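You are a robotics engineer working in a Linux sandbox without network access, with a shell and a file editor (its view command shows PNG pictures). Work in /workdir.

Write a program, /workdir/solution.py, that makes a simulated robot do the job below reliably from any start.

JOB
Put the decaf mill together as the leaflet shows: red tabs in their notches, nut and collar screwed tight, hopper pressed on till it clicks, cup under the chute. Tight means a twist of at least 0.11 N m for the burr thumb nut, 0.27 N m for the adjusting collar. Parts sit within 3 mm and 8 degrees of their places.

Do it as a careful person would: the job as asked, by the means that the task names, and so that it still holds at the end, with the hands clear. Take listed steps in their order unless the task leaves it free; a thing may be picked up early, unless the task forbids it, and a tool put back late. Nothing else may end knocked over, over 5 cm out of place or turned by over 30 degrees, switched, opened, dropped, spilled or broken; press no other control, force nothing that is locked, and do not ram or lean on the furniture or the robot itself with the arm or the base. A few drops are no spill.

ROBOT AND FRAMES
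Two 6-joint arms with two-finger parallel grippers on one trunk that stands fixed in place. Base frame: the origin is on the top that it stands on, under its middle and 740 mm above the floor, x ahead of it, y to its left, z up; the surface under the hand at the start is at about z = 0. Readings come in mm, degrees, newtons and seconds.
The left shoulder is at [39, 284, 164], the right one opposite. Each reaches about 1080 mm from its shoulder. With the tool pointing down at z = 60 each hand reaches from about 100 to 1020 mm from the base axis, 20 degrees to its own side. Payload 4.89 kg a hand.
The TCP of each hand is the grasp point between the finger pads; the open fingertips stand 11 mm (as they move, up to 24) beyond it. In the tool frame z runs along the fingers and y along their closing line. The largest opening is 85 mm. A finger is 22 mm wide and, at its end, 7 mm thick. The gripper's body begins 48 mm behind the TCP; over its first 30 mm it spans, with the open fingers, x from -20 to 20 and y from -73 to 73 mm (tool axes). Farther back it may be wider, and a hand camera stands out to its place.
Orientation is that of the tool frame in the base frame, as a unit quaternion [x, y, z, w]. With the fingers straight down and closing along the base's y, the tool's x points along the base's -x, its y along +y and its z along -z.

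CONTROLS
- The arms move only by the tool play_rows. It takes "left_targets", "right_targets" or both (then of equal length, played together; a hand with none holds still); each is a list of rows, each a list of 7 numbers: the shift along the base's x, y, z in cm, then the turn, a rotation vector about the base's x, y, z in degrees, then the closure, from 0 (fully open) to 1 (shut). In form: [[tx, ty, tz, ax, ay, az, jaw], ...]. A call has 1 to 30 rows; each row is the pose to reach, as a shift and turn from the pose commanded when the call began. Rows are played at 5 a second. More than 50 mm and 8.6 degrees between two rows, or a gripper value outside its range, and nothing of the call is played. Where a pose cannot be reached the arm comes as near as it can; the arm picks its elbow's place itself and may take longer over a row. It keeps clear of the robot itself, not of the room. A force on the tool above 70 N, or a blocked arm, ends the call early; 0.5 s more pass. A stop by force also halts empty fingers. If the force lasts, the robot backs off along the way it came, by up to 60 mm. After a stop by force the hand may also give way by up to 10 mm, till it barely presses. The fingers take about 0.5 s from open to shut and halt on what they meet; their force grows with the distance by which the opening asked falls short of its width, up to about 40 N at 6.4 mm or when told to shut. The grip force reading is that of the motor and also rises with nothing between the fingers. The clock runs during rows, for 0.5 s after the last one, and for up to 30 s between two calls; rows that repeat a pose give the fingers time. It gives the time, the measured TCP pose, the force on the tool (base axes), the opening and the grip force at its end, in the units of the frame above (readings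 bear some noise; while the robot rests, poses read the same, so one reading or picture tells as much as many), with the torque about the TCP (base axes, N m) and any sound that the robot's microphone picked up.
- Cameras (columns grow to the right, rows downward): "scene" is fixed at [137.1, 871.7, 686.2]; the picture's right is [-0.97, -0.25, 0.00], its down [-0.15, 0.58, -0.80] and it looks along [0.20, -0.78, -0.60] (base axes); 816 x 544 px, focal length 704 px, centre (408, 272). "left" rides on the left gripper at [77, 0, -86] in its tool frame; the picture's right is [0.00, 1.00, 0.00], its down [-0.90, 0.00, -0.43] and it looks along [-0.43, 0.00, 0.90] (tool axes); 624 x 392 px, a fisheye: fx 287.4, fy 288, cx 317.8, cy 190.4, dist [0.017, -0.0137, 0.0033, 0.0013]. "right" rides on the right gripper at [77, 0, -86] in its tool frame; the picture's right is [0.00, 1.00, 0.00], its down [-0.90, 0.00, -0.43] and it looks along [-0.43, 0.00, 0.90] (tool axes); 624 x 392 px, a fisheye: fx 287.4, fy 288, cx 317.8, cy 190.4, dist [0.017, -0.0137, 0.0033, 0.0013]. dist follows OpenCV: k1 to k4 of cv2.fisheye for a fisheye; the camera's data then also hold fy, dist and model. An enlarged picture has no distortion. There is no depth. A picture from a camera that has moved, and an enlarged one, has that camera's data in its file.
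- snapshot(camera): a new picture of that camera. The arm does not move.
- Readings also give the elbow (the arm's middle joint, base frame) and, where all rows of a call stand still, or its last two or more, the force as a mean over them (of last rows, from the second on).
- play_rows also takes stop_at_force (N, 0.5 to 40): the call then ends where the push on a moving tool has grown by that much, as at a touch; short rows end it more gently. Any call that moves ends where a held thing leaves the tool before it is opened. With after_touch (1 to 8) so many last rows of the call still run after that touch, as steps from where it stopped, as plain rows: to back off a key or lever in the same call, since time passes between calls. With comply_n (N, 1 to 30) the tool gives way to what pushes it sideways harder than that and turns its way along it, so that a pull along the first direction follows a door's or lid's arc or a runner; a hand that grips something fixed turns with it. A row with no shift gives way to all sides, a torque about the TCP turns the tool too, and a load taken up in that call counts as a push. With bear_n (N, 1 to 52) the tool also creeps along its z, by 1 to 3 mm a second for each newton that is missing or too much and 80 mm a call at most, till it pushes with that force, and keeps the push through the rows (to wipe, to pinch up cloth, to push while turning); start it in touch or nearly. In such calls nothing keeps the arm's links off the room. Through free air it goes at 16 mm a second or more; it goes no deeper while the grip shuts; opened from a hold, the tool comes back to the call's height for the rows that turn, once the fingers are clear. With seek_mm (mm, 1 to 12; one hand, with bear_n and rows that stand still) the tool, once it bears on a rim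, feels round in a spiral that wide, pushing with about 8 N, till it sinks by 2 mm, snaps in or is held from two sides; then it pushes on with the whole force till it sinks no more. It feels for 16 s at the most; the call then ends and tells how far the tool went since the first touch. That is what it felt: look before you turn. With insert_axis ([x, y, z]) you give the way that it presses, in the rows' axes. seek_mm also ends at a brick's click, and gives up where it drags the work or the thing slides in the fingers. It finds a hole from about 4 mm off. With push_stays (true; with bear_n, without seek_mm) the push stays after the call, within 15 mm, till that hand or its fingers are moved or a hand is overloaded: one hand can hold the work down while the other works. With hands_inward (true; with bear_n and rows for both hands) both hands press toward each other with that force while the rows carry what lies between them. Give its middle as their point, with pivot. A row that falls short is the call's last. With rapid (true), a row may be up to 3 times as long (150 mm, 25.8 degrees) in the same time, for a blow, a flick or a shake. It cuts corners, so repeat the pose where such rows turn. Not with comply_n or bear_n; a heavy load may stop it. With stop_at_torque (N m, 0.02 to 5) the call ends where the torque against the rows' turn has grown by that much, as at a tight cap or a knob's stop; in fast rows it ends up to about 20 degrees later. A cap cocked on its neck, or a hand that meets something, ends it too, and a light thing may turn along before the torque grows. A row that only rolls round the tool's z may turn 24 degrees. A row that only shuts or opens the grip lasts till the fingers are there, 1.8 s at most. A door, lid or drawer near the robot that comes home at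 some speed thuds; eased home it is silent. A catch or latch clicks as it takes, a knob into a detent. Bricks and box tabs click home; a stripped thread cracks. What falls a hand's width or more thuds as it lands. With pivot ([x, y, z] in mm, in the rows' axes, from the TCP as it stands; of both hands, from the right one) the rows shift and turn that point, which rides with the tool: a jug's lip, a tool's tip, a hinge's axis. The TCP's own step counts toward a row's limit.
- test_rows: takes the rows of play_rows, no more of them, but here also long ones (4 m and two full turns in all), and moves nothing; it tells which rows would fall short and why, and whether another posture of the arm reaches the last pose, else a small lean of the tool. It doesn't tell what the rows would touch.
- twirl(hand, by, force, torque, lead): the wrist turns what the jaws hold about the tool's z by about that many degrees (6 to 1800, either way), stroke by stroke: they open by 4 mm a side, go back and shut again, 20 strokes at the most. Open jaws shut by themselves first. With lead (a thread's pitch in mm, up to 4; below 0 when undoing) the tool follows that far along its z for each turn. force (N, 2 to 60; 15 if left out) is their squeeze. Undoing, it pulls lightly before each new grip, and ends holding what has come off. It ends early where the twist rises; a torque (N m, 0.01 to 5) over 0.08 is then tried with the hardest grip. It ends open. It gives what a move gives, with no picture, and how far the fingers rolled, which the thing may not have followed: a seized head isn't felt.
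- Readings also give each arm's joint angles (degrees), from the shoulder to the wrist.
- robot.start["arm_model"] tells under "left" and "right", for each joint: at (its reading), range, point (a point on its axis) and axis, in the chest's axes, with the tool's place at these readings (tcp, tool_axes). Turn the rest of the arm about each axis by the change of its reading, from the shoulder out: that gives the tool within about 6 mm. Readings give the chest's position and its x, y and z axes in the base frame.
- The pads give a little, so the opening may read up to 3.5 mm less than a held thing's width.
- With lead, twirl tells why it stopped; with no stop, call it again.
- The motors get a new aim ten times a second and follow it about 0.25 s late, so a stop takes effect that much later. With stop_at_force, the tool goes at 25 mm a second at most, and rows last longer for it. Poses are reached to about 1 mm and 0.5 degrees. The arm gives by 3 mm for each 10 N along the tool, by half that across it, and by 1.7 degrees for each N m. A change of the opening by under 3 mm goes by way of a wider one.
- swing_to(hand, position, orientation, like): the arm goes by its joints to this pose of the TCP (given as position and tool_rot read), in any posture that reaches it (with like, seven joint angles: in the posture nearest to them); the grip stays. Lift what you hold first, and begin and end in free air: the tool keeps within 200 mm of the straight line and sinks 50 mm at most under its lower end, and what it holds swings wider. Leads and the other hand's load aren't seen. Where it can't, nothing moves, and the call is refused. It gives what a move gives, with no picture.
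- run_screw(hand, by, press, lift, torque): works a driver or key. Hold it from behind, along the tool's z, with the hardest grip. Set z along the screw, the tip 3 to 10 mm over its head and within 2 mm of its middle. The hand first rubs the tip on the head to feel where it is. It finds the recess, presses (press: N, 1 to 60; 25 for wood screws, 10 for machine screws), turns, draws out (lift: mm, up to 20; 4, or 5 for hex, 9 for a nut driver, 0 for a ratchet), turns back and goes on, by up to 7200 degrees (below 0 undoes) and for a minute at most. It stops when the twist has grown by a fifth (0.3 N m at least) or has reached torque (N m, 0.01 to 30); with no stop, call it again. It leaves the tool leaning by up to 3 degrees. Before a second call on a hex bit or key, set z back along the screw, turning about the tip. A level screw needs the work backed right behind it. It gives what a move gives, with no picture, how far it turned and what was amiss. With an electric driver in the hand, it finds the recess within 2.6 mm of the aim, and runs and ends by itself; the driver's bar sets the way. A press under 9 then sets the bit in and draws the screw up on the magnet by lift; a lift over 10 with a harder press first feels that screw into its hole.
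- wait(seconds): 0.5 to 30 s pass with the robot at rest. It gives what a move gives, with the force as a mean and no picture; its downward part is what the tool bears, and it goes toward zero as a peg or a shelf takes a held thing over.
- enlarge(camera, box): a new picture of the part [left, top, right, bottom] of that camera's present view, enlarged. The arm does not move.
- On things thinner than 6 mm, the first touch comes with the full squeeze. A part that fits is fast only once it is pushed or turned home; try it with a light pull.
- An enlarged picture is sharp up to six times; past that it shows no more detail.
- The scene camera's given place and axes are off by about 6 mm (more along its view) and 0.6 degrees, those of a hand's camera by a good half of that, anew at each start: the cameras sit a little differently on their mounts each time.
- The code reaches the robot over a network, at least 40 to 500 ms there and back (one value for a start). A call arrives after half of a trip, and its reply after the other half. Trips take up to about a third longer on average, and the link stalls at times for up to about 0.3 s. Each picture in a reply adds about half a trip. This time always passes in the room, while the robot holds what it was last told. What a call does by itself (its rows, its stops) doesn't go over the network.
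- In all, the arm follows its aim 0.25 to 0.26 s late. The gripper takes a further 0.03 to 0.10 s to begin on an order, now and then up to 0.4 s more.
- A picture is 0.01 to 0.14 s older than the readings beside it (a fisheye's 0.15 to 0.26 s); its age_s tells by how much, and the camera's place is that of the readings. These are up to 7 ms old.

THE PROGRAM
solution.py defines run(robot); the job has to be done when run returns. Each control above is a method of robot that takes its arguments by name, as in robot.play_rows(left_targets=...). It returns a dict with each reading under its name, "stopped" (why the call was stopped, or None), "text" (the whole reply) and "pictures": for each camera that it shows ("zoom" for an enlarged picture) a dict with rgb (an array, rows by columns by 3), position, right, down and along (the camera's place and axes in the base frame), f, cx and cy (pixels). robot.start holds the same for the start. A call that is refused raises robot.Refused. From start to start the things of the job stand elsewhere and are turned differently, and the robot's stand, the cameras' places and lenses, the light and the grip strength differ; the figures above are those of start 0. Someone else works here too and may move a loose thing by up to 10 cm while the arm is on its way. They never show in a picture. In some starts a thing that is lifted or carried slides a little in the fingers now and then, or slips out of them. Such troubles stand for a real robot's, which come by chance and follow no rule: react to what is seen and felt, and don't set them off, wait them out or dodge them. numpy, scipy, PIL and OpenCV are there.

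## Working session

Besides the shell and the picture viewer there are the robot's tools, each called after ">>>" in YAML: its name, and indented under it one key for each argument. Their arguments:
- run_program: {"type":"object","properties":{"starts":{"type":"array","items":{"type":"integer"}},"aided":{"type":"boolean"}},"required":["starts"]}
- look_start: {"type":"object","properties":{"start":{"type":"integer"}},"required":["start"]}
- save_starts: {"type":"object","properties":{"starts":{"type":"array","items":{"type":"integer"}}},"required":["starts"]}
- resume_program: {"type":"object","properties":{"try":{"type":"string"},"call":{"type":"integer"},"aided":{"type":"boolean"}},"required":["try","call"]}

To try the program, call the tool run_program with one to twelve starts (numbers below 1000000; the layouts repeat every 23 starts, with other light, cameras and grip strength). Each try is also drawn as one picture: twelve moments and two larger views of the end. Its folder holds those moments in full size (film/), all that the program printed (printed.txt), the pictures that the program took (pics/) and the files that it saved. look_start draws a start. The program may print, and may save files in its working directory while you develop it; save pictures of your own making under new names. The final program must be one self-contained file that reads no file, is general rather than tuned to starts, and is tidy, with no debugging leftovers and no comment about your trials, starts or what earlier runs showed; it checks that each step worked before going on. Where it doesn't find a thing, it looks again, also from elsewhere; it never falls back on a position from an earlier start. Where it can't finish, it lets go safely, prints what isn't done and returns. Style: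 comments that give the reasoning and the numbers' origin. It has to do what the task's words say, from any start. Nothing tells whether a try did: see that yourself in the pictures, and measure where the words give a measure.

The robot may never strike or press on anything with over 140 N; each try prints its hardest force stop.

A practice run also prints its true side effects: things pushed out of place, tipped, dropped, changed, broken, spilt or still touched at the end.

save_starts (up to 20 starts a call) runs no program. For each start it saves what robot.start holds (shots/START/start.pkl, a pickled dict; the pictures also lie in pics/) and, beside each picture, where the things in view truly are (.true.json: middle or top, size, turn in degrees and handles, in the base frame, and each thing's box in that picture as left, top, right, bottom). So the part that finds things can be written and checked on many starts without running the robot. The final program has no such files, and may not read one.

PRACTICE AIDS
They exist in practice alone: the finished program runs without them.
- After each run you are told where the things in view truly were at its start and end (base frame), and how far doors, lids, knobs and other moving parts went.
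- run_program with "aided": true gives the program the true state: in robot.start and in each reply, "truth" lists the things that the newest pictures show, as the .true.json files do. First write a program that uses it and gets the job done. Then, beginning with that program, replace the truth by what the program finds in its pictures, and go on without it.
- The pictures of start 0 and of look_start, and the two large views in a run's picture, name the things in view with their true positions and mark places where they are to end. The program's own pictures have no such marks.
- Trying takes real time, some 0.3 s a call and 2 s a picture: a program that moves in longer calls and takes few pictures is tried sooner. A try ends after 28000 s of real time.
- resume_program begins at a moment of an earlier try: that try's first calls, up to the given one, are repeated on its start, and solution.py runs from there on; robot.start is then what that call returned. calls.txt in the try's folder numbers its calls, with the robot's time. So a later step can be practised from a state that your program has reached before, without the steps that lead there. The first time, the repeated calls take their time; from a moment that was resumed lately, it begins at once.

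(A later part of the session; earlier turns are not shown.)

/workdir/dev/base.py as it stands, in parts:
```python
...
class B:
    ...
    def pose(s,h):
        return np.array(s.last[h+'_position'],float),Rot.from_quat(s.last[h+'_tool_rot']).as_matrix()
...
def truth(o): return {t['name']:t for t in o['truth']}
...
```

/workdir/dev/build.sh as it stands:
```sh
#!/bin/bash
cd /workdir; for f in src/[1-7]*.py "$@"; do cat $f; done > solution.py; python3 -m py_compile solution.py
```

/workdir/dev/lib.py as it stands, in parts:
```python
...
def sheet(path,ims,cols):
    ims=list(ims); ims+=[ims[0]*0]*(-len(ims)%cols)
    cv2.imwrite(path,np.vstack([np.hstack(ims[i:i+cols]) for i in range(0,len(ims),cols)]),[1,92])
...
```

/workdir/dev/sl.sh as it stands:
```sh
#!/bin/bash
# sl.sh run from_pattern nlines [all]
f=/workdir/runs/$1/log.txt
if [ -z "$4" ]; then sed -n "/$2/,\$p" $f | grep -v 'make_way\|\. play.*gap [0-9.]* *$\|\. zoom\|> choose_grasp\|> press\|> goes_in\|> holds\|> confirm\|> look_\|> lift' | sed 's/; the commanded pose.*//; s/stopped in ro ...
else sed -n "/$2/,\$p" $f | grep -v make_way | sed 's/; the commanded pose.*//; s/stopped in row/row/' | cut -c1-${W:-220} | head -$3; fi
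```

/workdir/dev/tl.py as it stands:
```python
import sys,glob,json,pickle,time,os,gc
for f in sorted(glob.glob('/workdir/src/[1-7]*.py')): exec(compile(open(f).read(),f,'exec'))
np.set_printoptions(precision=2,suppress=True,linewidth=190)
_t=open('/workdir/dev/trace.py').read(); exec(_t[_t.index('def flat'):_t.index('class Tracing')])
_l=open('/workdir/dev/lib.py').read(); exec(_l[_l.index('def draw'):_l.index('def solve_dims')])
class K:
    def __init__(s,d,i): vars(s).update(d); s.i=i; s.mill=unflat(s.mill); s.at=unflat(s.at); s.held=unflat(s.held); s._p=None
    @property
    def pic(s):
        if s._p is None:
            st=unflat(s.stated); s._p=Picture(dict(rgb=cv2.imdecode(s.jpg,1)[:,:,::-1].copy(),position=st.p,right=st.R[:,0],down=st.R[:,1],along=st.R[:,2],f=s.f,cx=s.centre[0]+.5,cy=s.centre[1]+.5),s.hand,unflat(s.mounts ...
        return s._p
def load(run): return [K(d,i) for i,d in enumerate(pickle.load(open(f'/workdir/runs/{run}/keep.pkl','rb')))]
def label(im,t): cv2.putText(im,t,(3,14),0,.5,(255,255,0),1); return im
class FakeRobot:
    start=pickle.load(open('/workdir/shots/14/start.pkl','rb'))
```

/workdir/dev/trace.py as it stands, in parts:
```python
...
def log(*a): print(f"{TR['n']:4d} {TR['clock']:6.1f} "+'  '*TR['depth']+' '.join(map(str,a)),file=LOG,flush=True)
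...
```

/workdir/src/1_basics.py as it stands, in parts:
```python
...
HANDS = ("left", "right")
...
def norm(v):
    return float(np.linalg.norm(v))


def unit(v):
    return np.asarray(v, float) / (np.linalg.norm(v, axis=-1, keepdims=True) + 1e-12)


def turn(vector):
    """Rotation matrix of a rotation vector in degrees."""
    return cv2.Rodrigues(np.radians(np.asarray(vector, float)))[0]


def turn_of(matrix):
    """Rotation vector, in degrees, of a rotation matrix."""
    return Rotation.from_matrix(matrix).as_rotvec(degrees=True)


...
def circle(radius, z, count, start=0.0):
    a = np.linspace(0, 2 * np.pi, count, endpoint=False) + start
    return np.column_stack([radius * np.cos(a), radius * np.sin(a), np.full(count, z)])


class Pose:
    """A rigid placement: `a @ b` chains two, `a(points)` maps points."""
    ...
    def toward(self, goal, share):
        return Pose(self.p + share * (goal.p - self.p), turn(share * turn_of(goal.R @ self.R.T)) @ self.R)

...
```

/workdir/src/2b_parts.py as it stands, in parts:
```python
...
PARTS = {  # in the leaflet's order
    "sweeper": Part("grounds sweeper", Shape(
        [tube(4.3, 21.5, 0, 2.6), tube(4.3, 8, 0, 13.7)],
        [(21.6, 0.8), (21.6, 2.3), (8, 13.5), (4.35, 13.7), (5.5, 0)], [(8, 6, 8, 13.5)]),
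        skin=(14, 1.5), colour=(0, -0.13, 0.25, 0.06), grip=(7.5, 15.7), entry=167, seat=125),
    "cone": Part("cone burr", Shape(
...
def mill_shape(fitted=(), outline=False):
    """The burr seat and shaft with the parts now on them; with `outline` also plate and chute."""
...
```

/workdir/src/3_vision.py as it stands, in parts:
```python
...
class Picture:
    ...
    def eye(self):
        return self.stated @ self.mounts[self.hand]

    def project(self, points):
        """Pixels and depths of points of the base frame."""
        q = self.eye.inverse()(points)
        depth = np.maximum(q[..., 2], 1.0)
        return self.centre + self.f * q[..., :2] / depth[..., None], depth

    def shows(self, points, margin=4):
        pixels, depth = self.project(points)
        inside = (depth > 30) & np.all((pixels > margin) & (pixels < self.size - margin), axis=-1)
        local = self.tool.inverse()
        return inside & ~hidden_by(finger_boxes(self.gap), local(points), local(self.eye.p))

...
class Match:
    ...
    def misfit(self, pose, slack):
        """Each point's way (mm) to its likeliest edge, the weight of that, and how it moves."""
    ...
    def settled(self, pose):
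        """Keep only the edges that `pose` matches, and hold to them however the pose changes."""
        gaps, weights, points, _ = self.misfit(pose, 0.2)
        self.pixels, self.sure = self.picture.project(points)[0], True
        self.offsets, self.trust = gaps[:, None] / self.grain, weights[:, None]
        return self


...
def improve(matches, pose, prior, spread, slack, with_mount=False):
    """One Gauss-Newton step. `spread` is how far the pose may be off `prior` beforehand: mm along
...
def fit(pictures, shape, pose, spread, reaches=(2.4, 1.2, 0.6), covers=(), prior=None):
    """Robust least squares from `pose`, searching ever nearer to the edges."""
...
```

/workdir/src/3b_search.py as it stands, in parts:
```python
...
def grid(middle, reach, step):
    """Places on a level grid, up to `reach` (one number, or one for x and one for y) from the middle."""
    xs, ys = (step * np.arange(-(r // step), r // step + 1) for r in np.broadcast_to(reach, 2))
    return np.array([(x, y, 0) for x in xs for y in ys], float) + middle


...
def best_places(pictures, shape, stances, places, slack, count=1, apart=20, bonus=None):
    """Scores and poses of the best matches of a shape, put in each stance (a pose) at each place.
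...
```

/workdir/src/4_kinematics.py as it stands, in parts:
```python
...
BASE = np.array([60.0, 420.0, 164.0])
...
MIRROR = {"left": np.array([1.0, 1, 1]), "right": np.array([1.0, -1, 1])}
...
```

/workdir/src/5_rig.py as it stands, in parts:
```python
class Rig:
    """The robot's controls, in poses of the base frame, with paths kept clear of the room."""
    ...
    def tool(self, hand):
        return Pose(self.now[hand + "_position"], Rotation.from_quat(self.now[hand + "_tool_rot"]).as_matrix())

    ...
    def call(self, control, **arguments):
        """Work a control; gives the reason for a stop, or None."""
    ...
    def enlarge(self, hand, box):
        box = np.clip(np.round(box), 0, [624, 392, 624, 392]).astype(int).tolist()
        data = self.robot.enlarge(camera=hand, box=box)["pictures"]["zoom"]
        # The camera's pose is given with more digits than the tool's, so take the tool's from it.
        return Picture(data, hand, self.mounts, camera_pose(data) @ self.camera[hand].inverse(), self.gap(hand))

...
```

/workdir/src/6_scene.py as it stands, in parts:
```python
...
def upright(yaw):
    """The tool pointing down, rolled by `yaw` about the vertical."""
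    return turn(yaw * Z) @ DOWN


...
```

View /workdir/view/a.jpg

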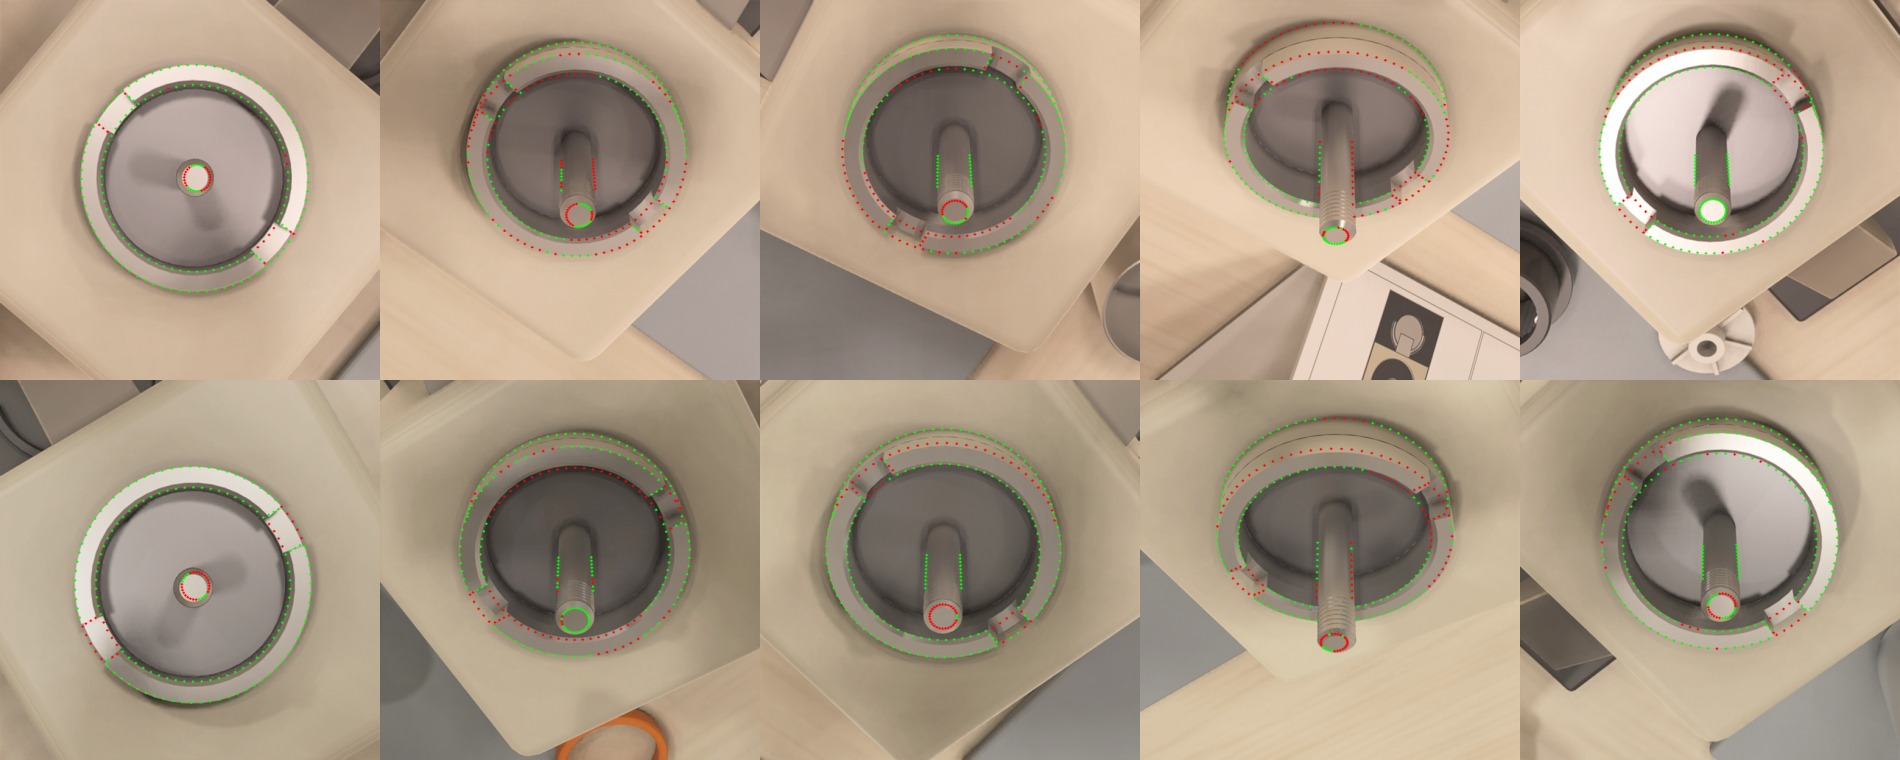

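```bash
cd /workdir && cat > dev/c4.py <<'E'
exec(open('/workdir/dev/tl.py').read())
import re
def single(p,shape,mill,free):
    point=mill(148*Z)
    across, ray = grid((0, 0, 0), 12, 1.2) @ p.eye.R.T, unit(point - p.eye.p)
    fs=[fit([p], shape, best_places([p], shape, [mill], across + depth * ray, 1)[0][1],[5, 5, 5, 0.01, 0.01, free], (1.5, 1, 0.6)) for depth in range(-15, 16, 5)]
    return max(fs,key=lambda f:f.merit)
shape=mill_shape(); out={}
for s in (0,1,2,3,4,5,6,7,8,11,22):
    run=f'026_start{s}'; al=load(run); L=open(f'runs/{run}/log.txt').read().split('\n'); last={}
    for l in L:
        m=re.search(r'^\s*(\d+) .*\. play_ .* p \[([^\]]*)\]',l)
        if m: last[int(m[1])]=np.array(m[2].split(),float)
    T=[float(l.split()[1]) for l in open(f'runs/{run}/calls.txt') if l[0].isdigit()]
    for hand in HANDS:
        ks=[k for k in al if k.why.endswith('calibrate') and k.hand==hand]; mounts={h:Pose() for h in HANDS}
        for k in ks: k.pic.mounts=mounts
        mill=ks[0].mill; fits=[single(k.pic,shape,mill,.01) for k in ks]
        ms=[f.matches[0].settled(f.pose) for f in fits]; pose=mill
        for _ in range(4): pose=improve(ms,pose,mill,[10,10,.5,.01,.01,.01],.2,True)
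        res=[np.sqrt(np.average(m.misfit(pose,.2)[0]**2,weights=m.misfit(pose,.2)[1])) for m in ms]
        print(s,hand,'res',np.array(res),'creep',np.array([norm(k.pic.tool.p-last[k.n-1]) for k in ks]),'dt',np.array([T[k.n-1]-T[k.n-2] for k in ks]))
E
python3 dev/c4.py; head -12 runs/026_start7/calls.txt; ls runs/026_start7/pics | head; cat runs/026_start7/pics/*zoom.json | head -c 700
```

```text
0 left res [0.08 0.12 0.14 0.15 0.12] creep [0.83 0.56 1.18 0.99 1.43] dt [0.2 0.2 0.2 0.4 0.2]
0 right res [0.11 0.2  0.16 0.15 0.16] creep [1.04 0.71 1.3  0.59 2.35] dt [0.1 0.2 0.2 0.3 0.2]
1 left res [0.11 0.18 0.17 0.25 0.15] creep [0.38 0.65 0.37 0.39 0.95] dt [0.1 0.2 0.2 0.2 0.1]
1 right res [0.09 0.21 0.14 0.26 0.15] creep [0.71 1.63 1.06 1.25 2.33] dt [0.2 0.1 0.2 0.2 0.2]
2 left res [0.18 0.44 0.38 0.21 0.4 ] creep [0.23 1.08 1.15 0.77 2.46] dt [0.1 0.1 0.1 0.1 0.2]
2 right res [0.11 0.19 0.22 0.19 0.19] creep [1.15 1.2  1.93 1.15 2.81] dt [0.2 0.2 0.2 0.2 0.2]
3 left res [0.09 0.14 0.14 0.15 0.13] creep [0.73 0.42 0.78 0.56 1.26] dt [0.3 0.3 0.3 0.3 0.3]
3 right res [0.11 0.18 0.14 0.2  0.14] creep [1.08 1.16 1.14 1.29 2.49] dt [0.3 0.3 0.3 0.3 0.3]
4 left res [0.13 0.18 0.26 0.24 0.21] creep [0.71 0.41 0.7  0.39 1.01] dt [0.2 0.2 0.1 0.2 0.1]
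4 right res [0.16 0.23 0.21 0.28 0.2 ] creep [0.97 0.49 1.25 0.47 2.13] dt [0.1 0.1 0.1 0.2 0.1]
5 left res [0.1  0.22 0.18 0.21 0.16] creep [0.31 0.6  0.54 0.42 0.77] dt [0.1 0.1 0.2 0.1 0.1]
5 right res [0.11 0.27 0.21 0.17 0.23] creep [1.03 0.89 1.14 0.61 1.83] dt [0.1 0.2 0.1 0.2 0.2]
6 left res [0.27 0.33 0.2  0.37 0.26] creep [0.69 0.25 0.46 0.2  1.3 ] dt [0.  0.1 0.  0.  0. ]
6 right res [0.22 0.49 0.31 0.21 0.28] creep [0.66 1.05 0.88 0.73 2.  ] dt [0.1 0.  0.1 0.1 0.3]
7 left res [0.09 0.13 0.15 0.17 0.13] creep [0.2  0.43 0.89 0.68 0.75] dt [0.2 0.2 0.2 0.2 0.2]
7 right res [0.24 0.26 0.27 0.28 0.24] creep [0.89 0.1  1.13 0.95 2.17] dt [0.2 0.2 0.3 0.2 0.2]
8 left res [0.09 0.15 0.15 0.19 0.13] creep [1.06 0.66 0.7  0.38 1.52] dt [0.4 0.4 0.5 0.4 0.3]
8 right res [0.13 0.17 0.2  0.19 0.19] creep [1.19 0.86 1.33 1.22 2.82] dt [0.4 0.4 0.3 0.4 0.4]
11 left res [0.15 0.41 0.29 0.25 0.25] creep [0.62 0.31 0.94 0.36 0.94] dt [0.2 0.1 0.1 0.1 0.1]
11 right res [0.12 0.21 0.26 0.19 0.22] creep [1.5  0.88 1.31 1.02 2.65] dt [0.3 0.2 0.1 0.1 0.2]
22 left res [0.09 0.14 0.16 0.15 0.14] creep [0.54 0.45 0.51 0.35 1.06] dt [0.1 0.2 0.1 0.1 0.1]
22 right res [0.11 0.14 0.18 0.25 0.18] creep [1.2  1.14 1.45 1.34 3.  ] dt [0.1 0.1 0.1 0.  0.1]
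1 1.6 s play_rows
2 1.8 s enlarge
3 2.2 s enlarge
4 4.0 s play_rows
5 4.2 s enlarge
6 4.6 s enlarge
7 6.8 s play_rows
8 7.0 s enlarge
9 7.5 s enlarge
10 9.6 s play_rows
11 9.9 s enlarge
12 10.2 s enlarge
000_left.json
000_left.png
000_right.json
000_right.png
000_scene.json
000_scene.png
002_zoom.json
002_zoom.png
003_zoom.json
003_zoom.png
{"position": [357.3, 170.3, 458.9], "right": [-0.0047, 1.0, -0.0036], "down": [0.8624, 0.006, 0.5063], "along": [0.5063, -0.0007, -0.8624], "f": 492.1, "cx": 583.4, "cy": 510.6, "age_s": 0.184}{"position": [357.4, 170.5, 458.9], "right": [-0.0046, 1.0, -0.0043], "down": [0.8625, 0.0062, 0.506], "along": [0.506, -0.0014, -0.8625], "f": 491.3, "cx": 39.5, "cy": 510.6, "age_s": 0.208}{"position": [357.8, -170.9, 454.5], "right": [-0.0014, 1.0, -0.0005], "down": [0.8623, 0.0015, 0.5064], "along": [0.5064, 0.0003, -0.8623], "f": 492.1, "cx": 583.4, "cy": 510.6, "age_s": 0.19}{"position": [358.0, -170.9, 454.5], "right": [-0.0015, 1.0, -0.0009], "down": [0.8627, 0.0017, 0.5056], "along": [0.5056, 
```

```bash
cd /workdir && cat > dev/t6.py <<'E'
np.set_printoptions(precision=2,suppress=True,linewidth=200)
def run(robot):
    rig=Rig(robot); rng=np.random.default_rng(1)
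    for h in HANDS: print(h,robot.start[h+'_tool_rot'],rig.camera[h].p,turn_of(rig.camera[h].R))
    for hand in HANDS:
        aim=rig.tool(hand); home=aim
        for k in range(7):
            goal=Pose(np.array([430,200,330])*MIRROR[hand]+rng.uniform(-60,60,3),upright(rng.uniform(-90,90))@turn(rng.uniform(-20,20)*Y))
            n=int(max(norm(goal.p-aim.p)/30,norm(turn_of(goal.R@aim.R.T))/7))+2
            sh=np.cumsum([.5]+[1]*(n-2)+[.5])/(n-1)
            rows=[np.concatenate([(p.p-aim.p)/10,turn_of(p.R@aim.R.T),[0]]).tolist() for p in (aim.toward(goal,s) for s in sh)]
            rig.call('play_rows',**{hand+'_targets':rows}); aim=goal
            def err(t): return f'{t.p-aim.p} {turn_of(t.R@aim.R.T)}'
            print(hand,k,n,'end ',err(rig.tool(hand)))
            print('          zoom',err(rig.enlarge(hand,(200,100,300,200)).tool))
            for s in (.5,.5,2):
                rig.call('wait',seconds=s); print('          wait',err(rig.tool(hand)))
            print('          zoom',err(rig.enlarge(hand,(200,100,300,200)).tool))
E
dev/build.sh dev/t6.py
```

```text
(no output)
```

>>> run_program:
  starts: [6]
  aided: true

```text
start 6: the program ran to its end; ended at 109 s after 84 calls; force stops 0; side effects: none; picture: runs/027_start6/film.png
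truly, at the start (base frame, mm): decaf mill middle [207.0, 10.0, 84.0], turned -100.0 degrees; grounds sweeper middle [59.0, 275.0, 7.0], turned 22.0 degrees; cone burr middle [352.0, 241.0, 17.0], turned -143.0 degrees; ring burr middle [129.0, 130.0, 26.0], turned 90.0 degrees; hopper seal middle [380.0, -91.0, 9.0], turned -115.0 degrees; small hopper lid middle [105.0, -252.0, 20.0], turned -79.0 degrees; grounds cup middle [217.0, -137.0, 36.0], turned 144.0 degrees; burr thumb nut middle [211.0, 300.0, 15.0], turned 26.0 degrees; adjusting collar middle [251.0, 231.0, 17.0], turned 6.0 degrees; small hopper middle [260.0, -258.0, 44.0], turned -170.0 degrees; mill leaflet middle [510.0, 256.0, 133.0], turned -89.0 degrees; mill fittings board middle [240.0, -200.0, 4.0], turned -90.0 degrees
truly, at the end (base frame, mm): decaf mill middle [207.0, 10.0, 84.0], turned -100.0 degrees; grounds sweeper middle [59.0, 275.0, 7.0], turned 22.0 degrees; cone burr middle [352.0, 241.0, 17.0], turned -143.0 degrees; ring burr middle [129.0, 130.0, 26.0], turned 90.0 degrees; hopper seal middle [380.0, -91.0, 9.0], turned -115.0 degrees; small hopper lid middle [105.0, -252.0, 20.0], turned -79.0 degrees; grounds cup middle [217.0, -137.0, 36.0], turned 144.0 degrees; burr thumb nut middle [211.0, 300.0, 15.0], turned 26.0 degrees; adjusting collar middle [251.0, 231.0, 17.0], turned 6.0 degrees; small hopper middle [260.0, -258.0, 44.0], turned -170.0 degrees; mill leaflet middle [510.0, 256.0, 133.0], turned -89.0 degrees; mill fittings board middle [240.0, -200.0, 4.0], turned -90.0 degrees; mill parts board middle [240.0, 220.0, 4.0], turned -90.0 degrees
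6  0.62 -0.58] [0.1  0.02 0.02]
          wait [ 0.87  0.2  -0.22] [ 0.2  -0.    0.04]
          wait [ 0.87  0.2  -0.22] [ 0.2  -0.    0.04]
          wait [ 0.87  0.2  -0.22] [ 0.2  -0.    0.04]
          zoom [ 0.31  0.74 -0.5 ] [ 0.08  0.02 -0.05]
right 0 6 end  [ 0.22 -1.35 -0.13] [ 0.19 -0.03  0.04]
          zoom [-0.01 -1.19  0.21] [ 0.19 -0.01  0.04]
          wait [ 0.42 -1.15  0.07] [0.09 0.09 0.02]
          wait [ 0.42 -1.15  0.07] [0.09 0.09 0.02]
          wait [ 0.42 -1.15  0.07] [0.09 0.09 0.02]
          zoom [ 0.1  -1.03  0.27] [0.12 0.08 0.06]
right 1 8 end  [ 0.24  0.48 -0.05] [-0.07  0.02 -0.07]
          zoom [-0.78  0.53 -0.1 ] [ 0.01 -0.01 -0.  ]
          wait [0.24 0.18 0.05] [ 0.05 -0.04  0.07]
          wait [0.24 0.18 0.05] [ 0.05 -0.04  0.07]
          wait [0.24 0.18 0.05] [ 0.05 -0.04  0.07]
          zoom [-0.81  0.33 -0.11] [ 0.05 -0.03  0.05]
right 2 4 end  [0.06 0.39 0.24] [ 0.05  0.01 -0.23]
          zoom [-1.03  0.55 -0.16] [ 0.1  -0.11 -0.21]
          wait [0.36 0.29 0.24] [-0.   -0.09 -0.14]
          wait [0.26 0.29 0.24] [-0.   -0.09 -0.14]
          wait [0.26 0.29 0.24] [-0.   -0.09 -0.14]
          zoom [-1.06  0.69 -0.16] [ 0.1  -0.1  -0.11]
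right 3 19 end  [ 0.61 -0.45  0.31] [-0.11  0.15  0.05]
          zoom [1.04 0.19 0.07] [-0.15  0.07  0.07]
          wait [ 0.51 -0.45  0.31] [-0.11  0.15  0.05]
          wait [ 0.51 -0.45  0.31] [-0.11  0.15  0.05]
          wait [ 0.51 -0.45  0.31] [-0.11  0.15  0.05]
          zoom [0.94 0.22 0.07] [-0.14  0.09 -0.02]
right 4 5 end  [-0.39 -0.33  0.65] [-0.05 -0.02  0.05]
          zoom [0.5  1.05 0.63] [-0.12 -0.02  0.11]
          wait [ 0.01 -0.33  0.55] [-0.02  0.14  0.05]
          wait [ 0.01 -0.33  0.55] [-0.02  0.14  0.05]
          wait [ 0.01 -0.33  0.55] [-0.02  0.14  0.05]
          zoom [0.82 0.95 0.61] [-0.11  0.06  0.08]
right 5 6 end  [-0.29  0.55 -0.09] [ 0.38  0.13 -0.1 ]
          zoom [-0.03  0.77 -0.58] [ 0.3   0.13 -0.07]
          wait [-0.19  0.25 -0.39] [0.28 0.11 0.06]
          wait [-0.19  0.25 -0.39] [0.28 0.11 0.06]
          wait [-0.19  0.25 -0.39] [0.28 0.11 0.06]
          zoom [ 0.05  0.55 -0.79] [0.26 0.11 0.01]
right 6 4 end  [0.37 0.77 0.48] [ 0.15 -0.18  0.1 ]
          zoom [0.51 1.08 0.11] [ 0.04 -0.19  0.14]
          wait [-0.03  0.27  0.18] [ 0.15 -0.18  0.1 ]
          wait [-0.03  0.37  0.18] [ 0.15 -0.18  0.1 ]
          wait [-0.03  0.37  0.18] [ 0.15 -0.18  0.1 ]
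          zoom [ 0.38  0.83 -0.06] [ 0.08 -0.2   0.07]
```

```bash
cd /workdir && head -32 runs/027_start6/printed.txt; python3 - <<'E'
import pickle
for s in (0,6,14):
    d=pickle.load(open(f'/workdir/shots/{s}/start.pkl','rb'))
    for h in('left','right'): print(d[h+'_position'],d[h+'_tool_rot'],{k:v for k,v in d['pictures'][h].items() if k!='rgb'})
E
```

```text
left [0.0, 1.0, 0.0, 0.0] [ 77.5  -0.2 -86.2] [-20.   -20.05  88.33]
right [0.0, 1.0, 0.0, 0.0] [ 77.3   1.1 -86.7] [-20.01 -20.05  88.37]
left 0 13 end  [ 0.08  0.04 -0.4 ] [ 0.12 -0.04 -0.19]
          zoom [-0.33  0.19 -0.42] [ 0.06  0.01 -0.16]
          wait [ 0.08  0.14 -0.4 ] [ 0.13  0.12 -0.18]
          wait [ 0.08  0.14 -0.4 ] [ 0.13  0.12 -0.18]
          wait [ 0.08  0.14 -0.4 ] [ 0.13  0.12 -0.18]
          zoom [-0.24  0.62 -0.59] [ 0.02  0.06 -0.26]
left 1 12 end  [ 0.4  -0.12 -0.1 ] [ 0.14  0.21 -0.07]
          zoom [ 0.15  0.28 -0.24] [ 0.13  0.24 -0.02]
          wait [ 0.4  -0.12 -0.1 ] [0.01 0.2  0.03]
          wait [ 0.4  -0.12 -0.1 ] [0.01 0.2  0.03]
          wait [ 0.4  -0.12 -0.1 ] [0.01 0.2  0.03]
          zoom [ 0.21  0.3  -0.27] [0.11 0.25 0.06]
left 2 8 end  [0.08 0.12 0.23] [ 0.   -0.04  0.18]
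          zoom [-0.21  0.48  0.11] [-0.   -0.06  0.12]
          wait [0.18 0.32 0.33] [ 0.06 -0.14  0.03]
          wait [0.18 0.32 0.33] [ 0.06 -0.14  0.03]
          wait [0.18 0.32 0.33] [ 0.06 -0.14  0.03]
          zoom [-0.15  0.57  0.23] [-0.02 -0.1   0.03]
left 3 17 end  [ 0.48 -0.29  0.03] [ 0.08  0.09 -0.06]
          zoom [ 0.63 -0.89  0.03] [ 0.08 -0.02  0.05]
          wait [ 0.58 -0.29  0.03] [0.07 0.11 0.19]
          wait [ 0.58 -0.29 -0.07] [0.07 0.11 0.19]
          wait [ 0.58 -0.29 -0.07] [0.07 0.11 0.19]
          zoom [ 0.71 -0.82 -0.07] [ 0.07 -0.01  0.13]
left 4 22 end  [-0.04 -0.05  0.18] [ 0.14 -0.14  0.12]
          zoom [-0.26  0.38 -0.34] [ 0.1  -0.12  0.03]
          wait [-0.04 -0.05  0.08] [ 0.15 -0.15  0.04]
          wait [-0.04 -0.05 -0.02] [ 0.15 -0.15  0.04]
          wait [ 0.06 -0.05  0.08] [ 0.15 -0.15  0.04]
          zoom [-0.41  0.39 -0.23] [ 0.11 -0.15 -0.06]
[601.3, 199.0, 309.1] [0.0, 1.0, 0.0, 0.0] {'position': array([524.6, 199.8, 395.1]), 'right': array([2.1e-03, 1.0e+00, 1.0e-04]), 'down': array([ 0.9031, -0.002 ,  0.4294]), 'along': array([ 4.294e-01, -8.000e-04, -9.031e-01]), 'f': 287.4, 'cx': 317.8, 'cy': 190.4, 'fy': 288.0, 'dist': array([ 0.017 , -0.0137,  0.0033,  0.0013]), 'model': 'fisheye', 'age_s': 0.159}
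[561.9, -230.7, 336.3] [0.0, 1.0, 0.0, 0.0] {'position': array([ 486.3, -230.3,  422.7]), 'right': array([2.1e-03, 1.0e+00, 3.0e-04]), 'down': array([ 0.9033, -0.002 ,  0.4292]), 'along': array([ 4.292e-01, -6.000e-04, -9.033e-01]), 'f': 287.4, 'cx': 317.8, 'cy': 190.4, 'fy': 288.0, 'dist': array([ 0.017 , -0.0137,  0.0033,  0.0013]), 'model': 'fisheye', 'age_s': 0.22}
[564.4, 342.7, 338.3] [0.0, 1.0, 0.0, 0.0] {'position': array([486.9, 342.5, 424.5]), 'right': array([-5.e-04,  1.e+00, -7.e-04]), 'down': array([9.023e-01, 8.000e-04, 4.311e-01]), 'along': array([ 4.311e-01, -5.000e-04, -9.023e-01]), 'f': 287.4, 'cx': 317.8, 'cy': 190.4, 'fy': 288.0, 'dist': array([ 0.017 , -0.0137,  0.0033,  0.0013]), 'model': 'fisheye', 'age_s': 0.254}
[542.0, -144.9, 299.2] [0.0, 1.0, 0.0, 0.0] {'position': array([ 464.7, -143.8,  385.9]), 'right': array([ 0.e+00,  1.e+00, -4.e-04]), 'down': array([9.022e-01, 2.000e-04, 4.311e-01]), 'along': array([ 4.311e-01, -4.000e-04, -9.022e-01]), 'f': 287.4, 'cx': 317.8, 'cy': 190.4, 'fy': 288.0, 'dist': array([ 0.017 , -0.0137,  0.0033,  0.0013]), 'model': 'fisheye', 'age_s': 0.2}
[519.2, 212.1, 328.2] [0.0, 1.0, 0.0, 0.0] {'position': array([442.3, 211.8, 414.3]), 'right': array([ 9.e-04,  1.e+00, -1.e-03]), 'down': array([ 9.026e-01, -3.000e-04,  4.303e-01]), 'along': array([ 0.4303, -0.0012, -0.9026]), 'f': 287.4, 'cx': 317.8, 'cy': 190.4, 'fy': 288.0, 'dist': array([ 0.017 , -0.0137,  0.0033,  0.0013]), 'model': 'fisheye', 'age_s': 0.176}
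[542.2, -144.2, 298.6] [0.0, 1.0, 0.0, 0.0] {'position': array([ 464.3, -144.2,  385.5]), 'right': array([ 7.e-04,  1.e+00, -5.e-04]), 'down': array([ 9.026e-01, -5.000e-04,  4.307e-01]), 'along': array([ 4.307e-01, -7.000e-04, -9.026e-01]), 'f': 287.4, 'cx': 317.8, 'cy': 190.4, 'fy': 288.0, 'dist': array([ 0.017 , -0.0137,  0.0033,  0.0013]), 'model': 'fisheye', 'age_s': 0.203}
```

```bash
cd /workdir
cat > dev/c5.py <<'E'
exec(open('/workdir/dev/tl.py').read())
ims=[]
for run,name in [('026_start6','nut'),('026_start6','sweeper'),('026_start7','cone'),('026_start2','cone')]:
    al=load(run); ks=[k for k in al if k.why.endswith('survey')][:8]; t=np.array(ks[-1].truth[name]['centre']); print(run,name,t)
    row=[]
    for k in ks:
        p=k.pic; u,d=p.project(t)
        if np.all((u>0)&(u<624)):
            im=(255*(p.rgb[:,:,::-1]/255.)**.7).astype(np.uint8).copy(); cv2.circle(im,tuple(map(int,u)),30,(0,0,255),1)
            row.append(label(cv2.resize(im,(470,470)),f'{run} {name} {k.i}'))
    ims+=(row+[np.zeros((470,470,3),np.uint8)]*4)[:4]
sheet('view/a.jpg',ims,4)
E
python3 dev/c5.py; W=170 dev/sl.sh 026_start2 '> survey' 14;  W=170 dev/sl.sh 026_start6 '> survey' 14
```

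```text
026_start6 nut [211. 300.  15.]
026_start6 sweeper [ 59. 275.   7.]
026_start7 cone [142. 222.   9.]
026_start2 cone [146.  75.   9.]
   0    0.0   > survey sweeper False
  12    8.8     > calibrate left
  23   40.8       = mount [ 3.4  2.4 -2.4] [ 8.1 -3.6  3.9]/10 mill [378.2 -39.7   0. ] head 177.4 err [-0.7 -0.2] dyaw -0.6 sup 0.55 0.71 0.71 0.42 0.40 0.51 [5.5s]
  23   40.8     > calibrate right
  35   67.4       = mount [ 1.8 -0.4  2.2] [-0.9 -2.8  3. ]/10 mill [378.2 -38.1   0. ] head 177.7 err [-0.8  1.3] dyaw -0.3 sup 0.74 0.74 0.74 0.38 0.39 0.63 [6.2s]
  35   67.4     = mill [378.2 -38.1   0. ] head 177.7 err [-0.8  1.3] dyaw -0.3 boards 2 chances [array([399.4, 263. ,  12.8])]
                        lid foot [ 222.  -158.     7.5] tilt 0.0 err [-2.   2.  -1.2] tt 0
                        collar foot [287.3 220.2   7.4] tilt 15.0 err [-0.   2.  -1.1] tt 0
                        cup foot [ 322.  -168.     6.4] tilt 0.0 err [ 0.   2.  -2.1] tt 0
                        hopper foot [ 438. -158.    8.] tilt 0.0 err [-3.  2.  0.] tt 0
                        seal foot [ 261.6 -372.9    6.4] tilt 15.0 err [-5.   2.   1.8] tt 10
                        ring foot [170.   4.   0.] tilt 0.0 err [-3.   2.  -0.2] tt 0 dyaw 29.0
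                        sweeper foot [399.4 263.   12.8] tilt 15.0 err [ 0.  -1.   4.4] tt 0
                        nut foot [362.9 186.   12.6] tilt 30.0 err [-2.   0.   3.9] tt 0
   0    0.0   > survey sweeper False
   1    2.1     . play_ l 7  p [438.9 170.1 379.5] F [-0.5 -0.3  0.8] gap 85.3  head pan, tilt: [-1.4, 68.8]
   4    4.0     . play_ r 5  p [ 438.7 -170.4  379.5] F [-0.2  0.2 -0.2] gap 85.4  head pan, tilt: [-1.4, 68.8]
   7    6.1     . play_ r 6  p [ 300.7 -169.1  379.6] F [-0.7 -0.7 -0.3] gap 85.4  head pan, tilt: [-1.4, 68.8]
  10    8.1     . play_ l 6  p [300.6 169.  381.8] F [ 0.1  0.8 -0.1] gap 85.3  head pan, tilt: [-1.4, 68.8]
  12    8.1     > calibrate left
  13   19.4         . play_ r 5  p [ 242.7 -232.6  402.6] F [0.  0.5 0.3] gap 85.4  head pan, tilt: [-1.4, 68.8]
  14   21.6       . play_ l 7  p [263.1 -15.4 266.5] F [ 0.3 -0.3  0.1] gap 85.3  head pan, tilt: [-1.4, 68.8]
  16   24.6       . play_ l 7  p [241.9   3.  215.2] F [-0.3 -0.6  0.8] gap 85.3  head pan, tilt: [-1.4, 68.8]
  18   28.5       . play_ l 12  p [231.5  -2.9 242.2] F [-0.5 -0.7  0.2] gap 85.3  head pan, tilt: [-1.4, 68.8]
  20   32.7       . play_ l 13  p [213.1  25.9 227.1] F [ 0.6 -1.2  0.8] gap 85.3  head pan, tilt: [-1.4, 68.8]
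  22   37.2       . play_ l 15  p [245.1   9.7 242.5] F [ 0.1 -1.1 -0.6] gap 85.3  head pan, tilt: [-1.4, 68.8]
  23   37.2       = mount [-4.1  1.2 -2. ] [ 7.4  9.5 -9.3]/10 mill [240.3   2.9  -0. ] head 171.7 err [-0.3 -2.1] dyaw 1.7 sup 0.55 0.55 0.68 0.35 0.39 0.56 [4.8s]
  23   37.2     > calibrate right
```

View /workdir/view/a.jpg

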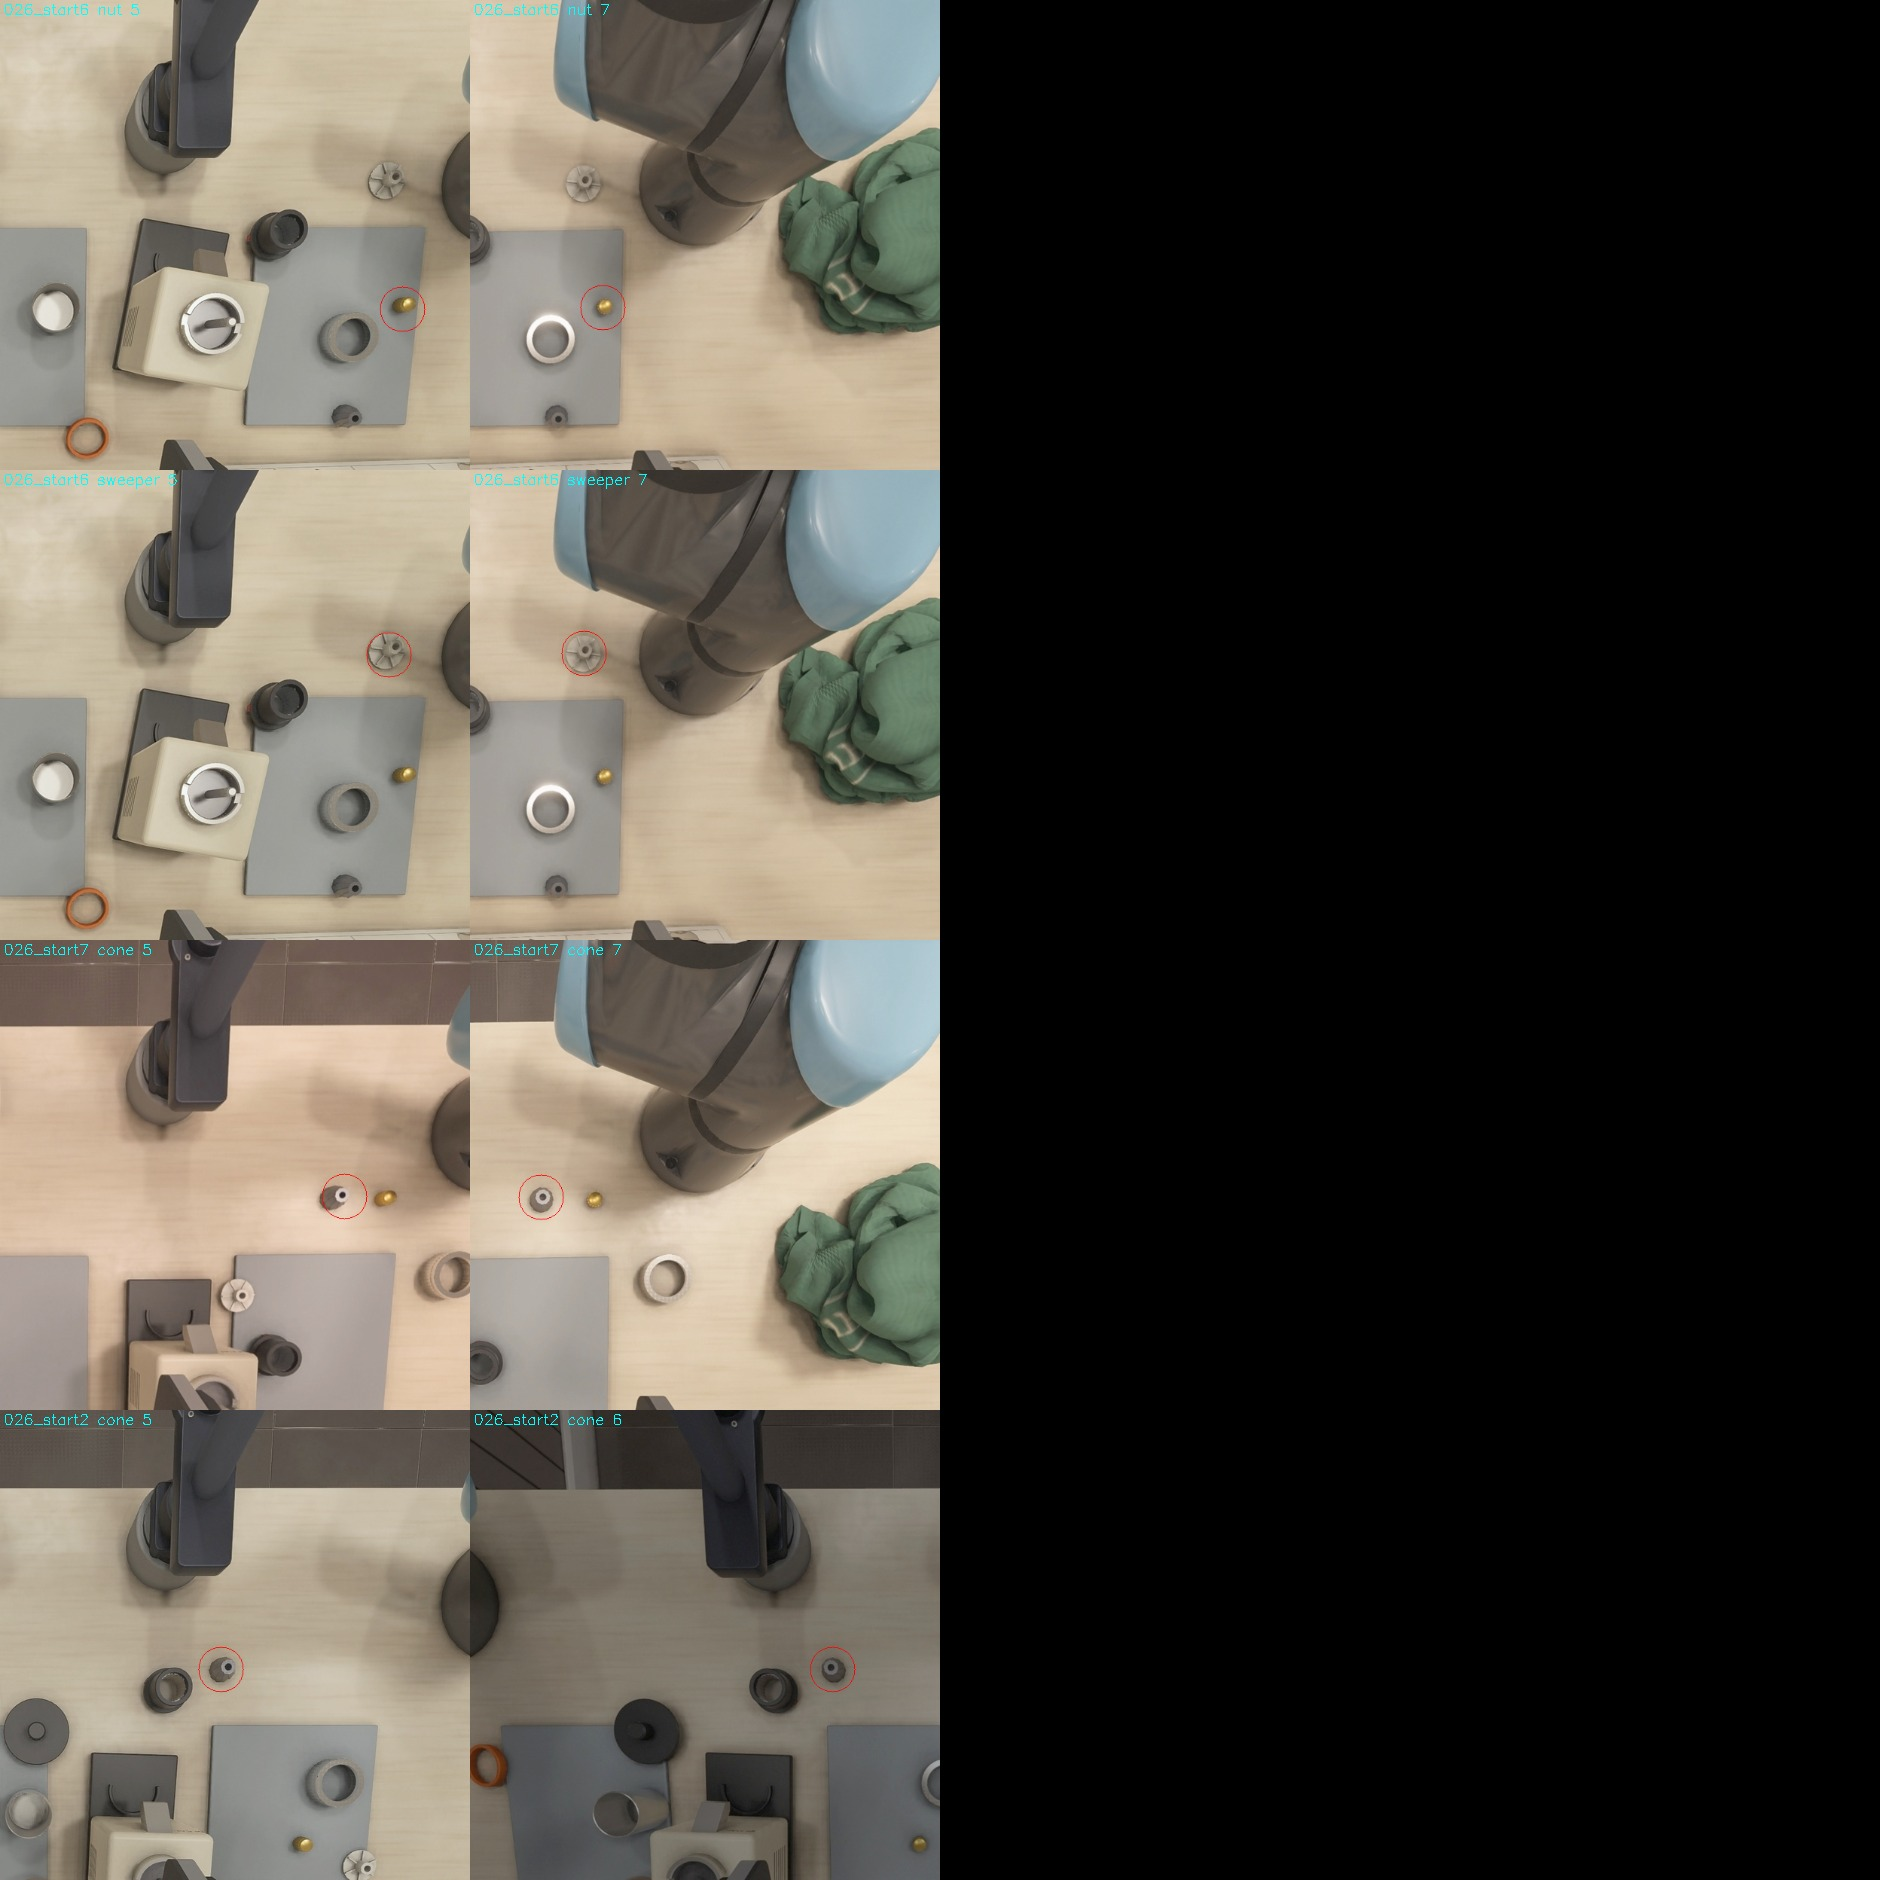

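```bash
cd /workdir && cat > dev/c6.py <<'E'
exec(open('/workdir/dev/tl.py').read())
def single(p,shape,mill):
    point=mill(148*Z)
    across, ray = grid((0, 0, 0), 12, 1.2) @ p.eye.R.T, unit(point - p.eye.p)
    fs=[fit([p], shape, best_places([p], shape, [mill], across + depth * ray, 1)[0][1],[5, 5, 5, 0.01, 0.01, .01], (1.5, 1, 0.6)) for depth in range(-15, 16, 5)]
    return max(fs,key=lambda f:f.merit)
seat=mill_shape(); whole=mill_shape(outline=True)
def errs(far,truth):
    E=[]
    for k in far:
        for n in('collar','ring','lid','seal','cup','cone','sweeper'):
            t=truth.get(n)
            if t and t['tilt']<2 and k.pic.shows(np.array([t['centre']]),40).all():
                S=PARTS[n].shape; P=Pose(np.array(t['centre'])-PARTS[n].middle)
                sc,q=best_places([k.pic],S,[P],grid((0,0,0),12,1),1)[0]; f=fit([k.pic],S,q,[3,3,.01,.01,.01,.01],(2,1))
                if f.support>.4: E.append(norm(f.pose.p-P.p))
    return f'n {len(E)} mean {np.mean(E):.1f} max {np.max(E):.1f}'
for s in map(int,sys.argv[1:]):
    run=f'026_start{s}'; al=load(run)
    for hand in HANDS:
        ks=[k for k in al if k.why.endswith('calibrate') and k.hand==hand][:5]; far=[k for k in al[:8] if k.hand==hand]; mounts={h:Pose() for h in HANDS}
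        for k in ks+far: k.pic.mounts=mounts
        mill=ks[0].mill; fits=[single(k.pic,seat,mill) for k in ks]
        ms=[f.matches[0].settled(f.pose) for f in fits]; pose=mill
        for _ in range(4): pose=improve(ms,pose,mill,[10,10,.5,.01,.01,.01],.2,True)
        print(s,hand,'old',mounts[hand].p,turn_of(mounts[hand].R),errs(far,ks[0].truth))
        fs=[fit([k.pic],whole,best_places([k.pic],whole,[pose],grid((0,0,0),8,1),1)[0][1],[3,3,2,.01,.01,2],(3,2,1)) for k in far if k.pic.shows(pose(148*Z)[None],30).all()]
        ms+=[f.matches[0].settled(f.pose) for f in fs if f.support>.3]
        for _ in range(4): pose=improve(ms,pose,mill,[10,10,.5,.01,.01,3],.2,True)
        print(s,hand,'new',mounts[hand].p,turn_of(mounts[hand].R),errs(far,ks[0].truth),[round(f.support,2) for f in fs])
E
python3 dev/c6.py 0 2 6 & python3 dev/c6.py 7 11 22 > /tmp/o2; wait; cat /tmp/o2
```

```text
0 left old [-0.    3.34 -5.56] [-0.05  0.18  0.02] n 6 mean 3.4 max 4.0
0 left new [-0.65  2.16 -5.01] [-0.33  0.37 -0.31] n 6 mean 1.5 max 2.3 [0.51]
0 right old [ 1.72 -1.16 -3.67] [-0.37 -0.19  0.29] n 6 mean 1.3 max 2.5
0 right new [ 1.94 -1.53 -3.47] [-0.46 -0.25  0.12] n 6 mean 1.0 max 1.7 [0.55]
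2 left old [ 3.33  2.35 -2.4 ] [ 0.81 -0.36  0.39] n 7 mean 6.9 max 8.9
2 left new [ 2.17  0.46 -1.43] [ 0.37 -0.02 -0.35] n 6 mean 3.2 max 4.3 [0.55]
2 right old [ 1.81 -0.28  2.14] [-0.05 -0.28  0.3 ] n 6 mean 3.1 max 5.4
2 right new [ 1.99 -0.14  2.16] [-0.01 -0.32 -0.13] n 6 mean 1.7 max 2.6 [0.59]
6 left old [-4.08  1.23 -1.96] [ 0.74  0.95 -0.93] n 6 mean 9.2 max 12.0
6 left new [-2.84  1.93 -2.46] [ 0.92  0.61 -1.27] n 7 mean 9.4 max 13.8 [0.54]
6 right old [ 2.5  -0.87  7.32] [-0.68 -0.11  0.38] n 6 mean 4.8 max 8.3
6 right new [ 2.15 -0.48  7.1 ] [-0.58 -0.01  0.26] n 6 mean 3.3 max 6.1 [0.48]
7 left old [-0.45 -2.66  2.62] [ 0.01 -0.01 -0.15] n 8 mean 2.3 max 5.4
7 left new [-0.39 -2.27  2.43] [ 0.1  -0.03  0.43] n 8 mean 1.1 max 3.9 [0.54]
7 right old [ -3.87   3.23 -14.64] [ 0.08  0.67 -0.57] n 8 mean 6.1 max 9.4
7 right new [ -2.8    1.62 -13.81] [-0.28  0.38 -0.05] n 8 mean 2.4 max 3.4 [0.56]
11 left old [ 0.25  3.4  -2.54] [ 1.15  0.01 -0.03] n 8 mean 3.8 max 4.9
11 left new [-1.1   1.13 -1.38] [0.62 0.38 0.  ] n 8 mean 1.5 max 1.7 [0.53]
11 right old [ 1.53 -1.5  -3.89] [-0.07 -0.17 -0.11] n 8 mean 0.8 max 1.5
11 right new [ 1.95 -2.25 -3.48] [-0.25 -0.28 -0.11] n 8 mean 1.5 max 2.0 [0.56]
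22 left old [-0.09  2.05  9.55] [ 0.15 -0.25 -0.03] n 7 mean 2.8 max 4.6
22 left new [-0.74  0.74 10.24] [-0.18 -0.06 -0.09] n 7 mean 2.7 max 5.4 [0.55]
22 right old [-3.19  1.03  6.68] [ 0.18  0.1  -0.33] n 5 mean 1.0 max 1.6
22 right new [-2.96  1.08  6.71] [ 0.18  0.04 -0.6 ] n 5 mean 1.3 max 1.6 [0.63]
```

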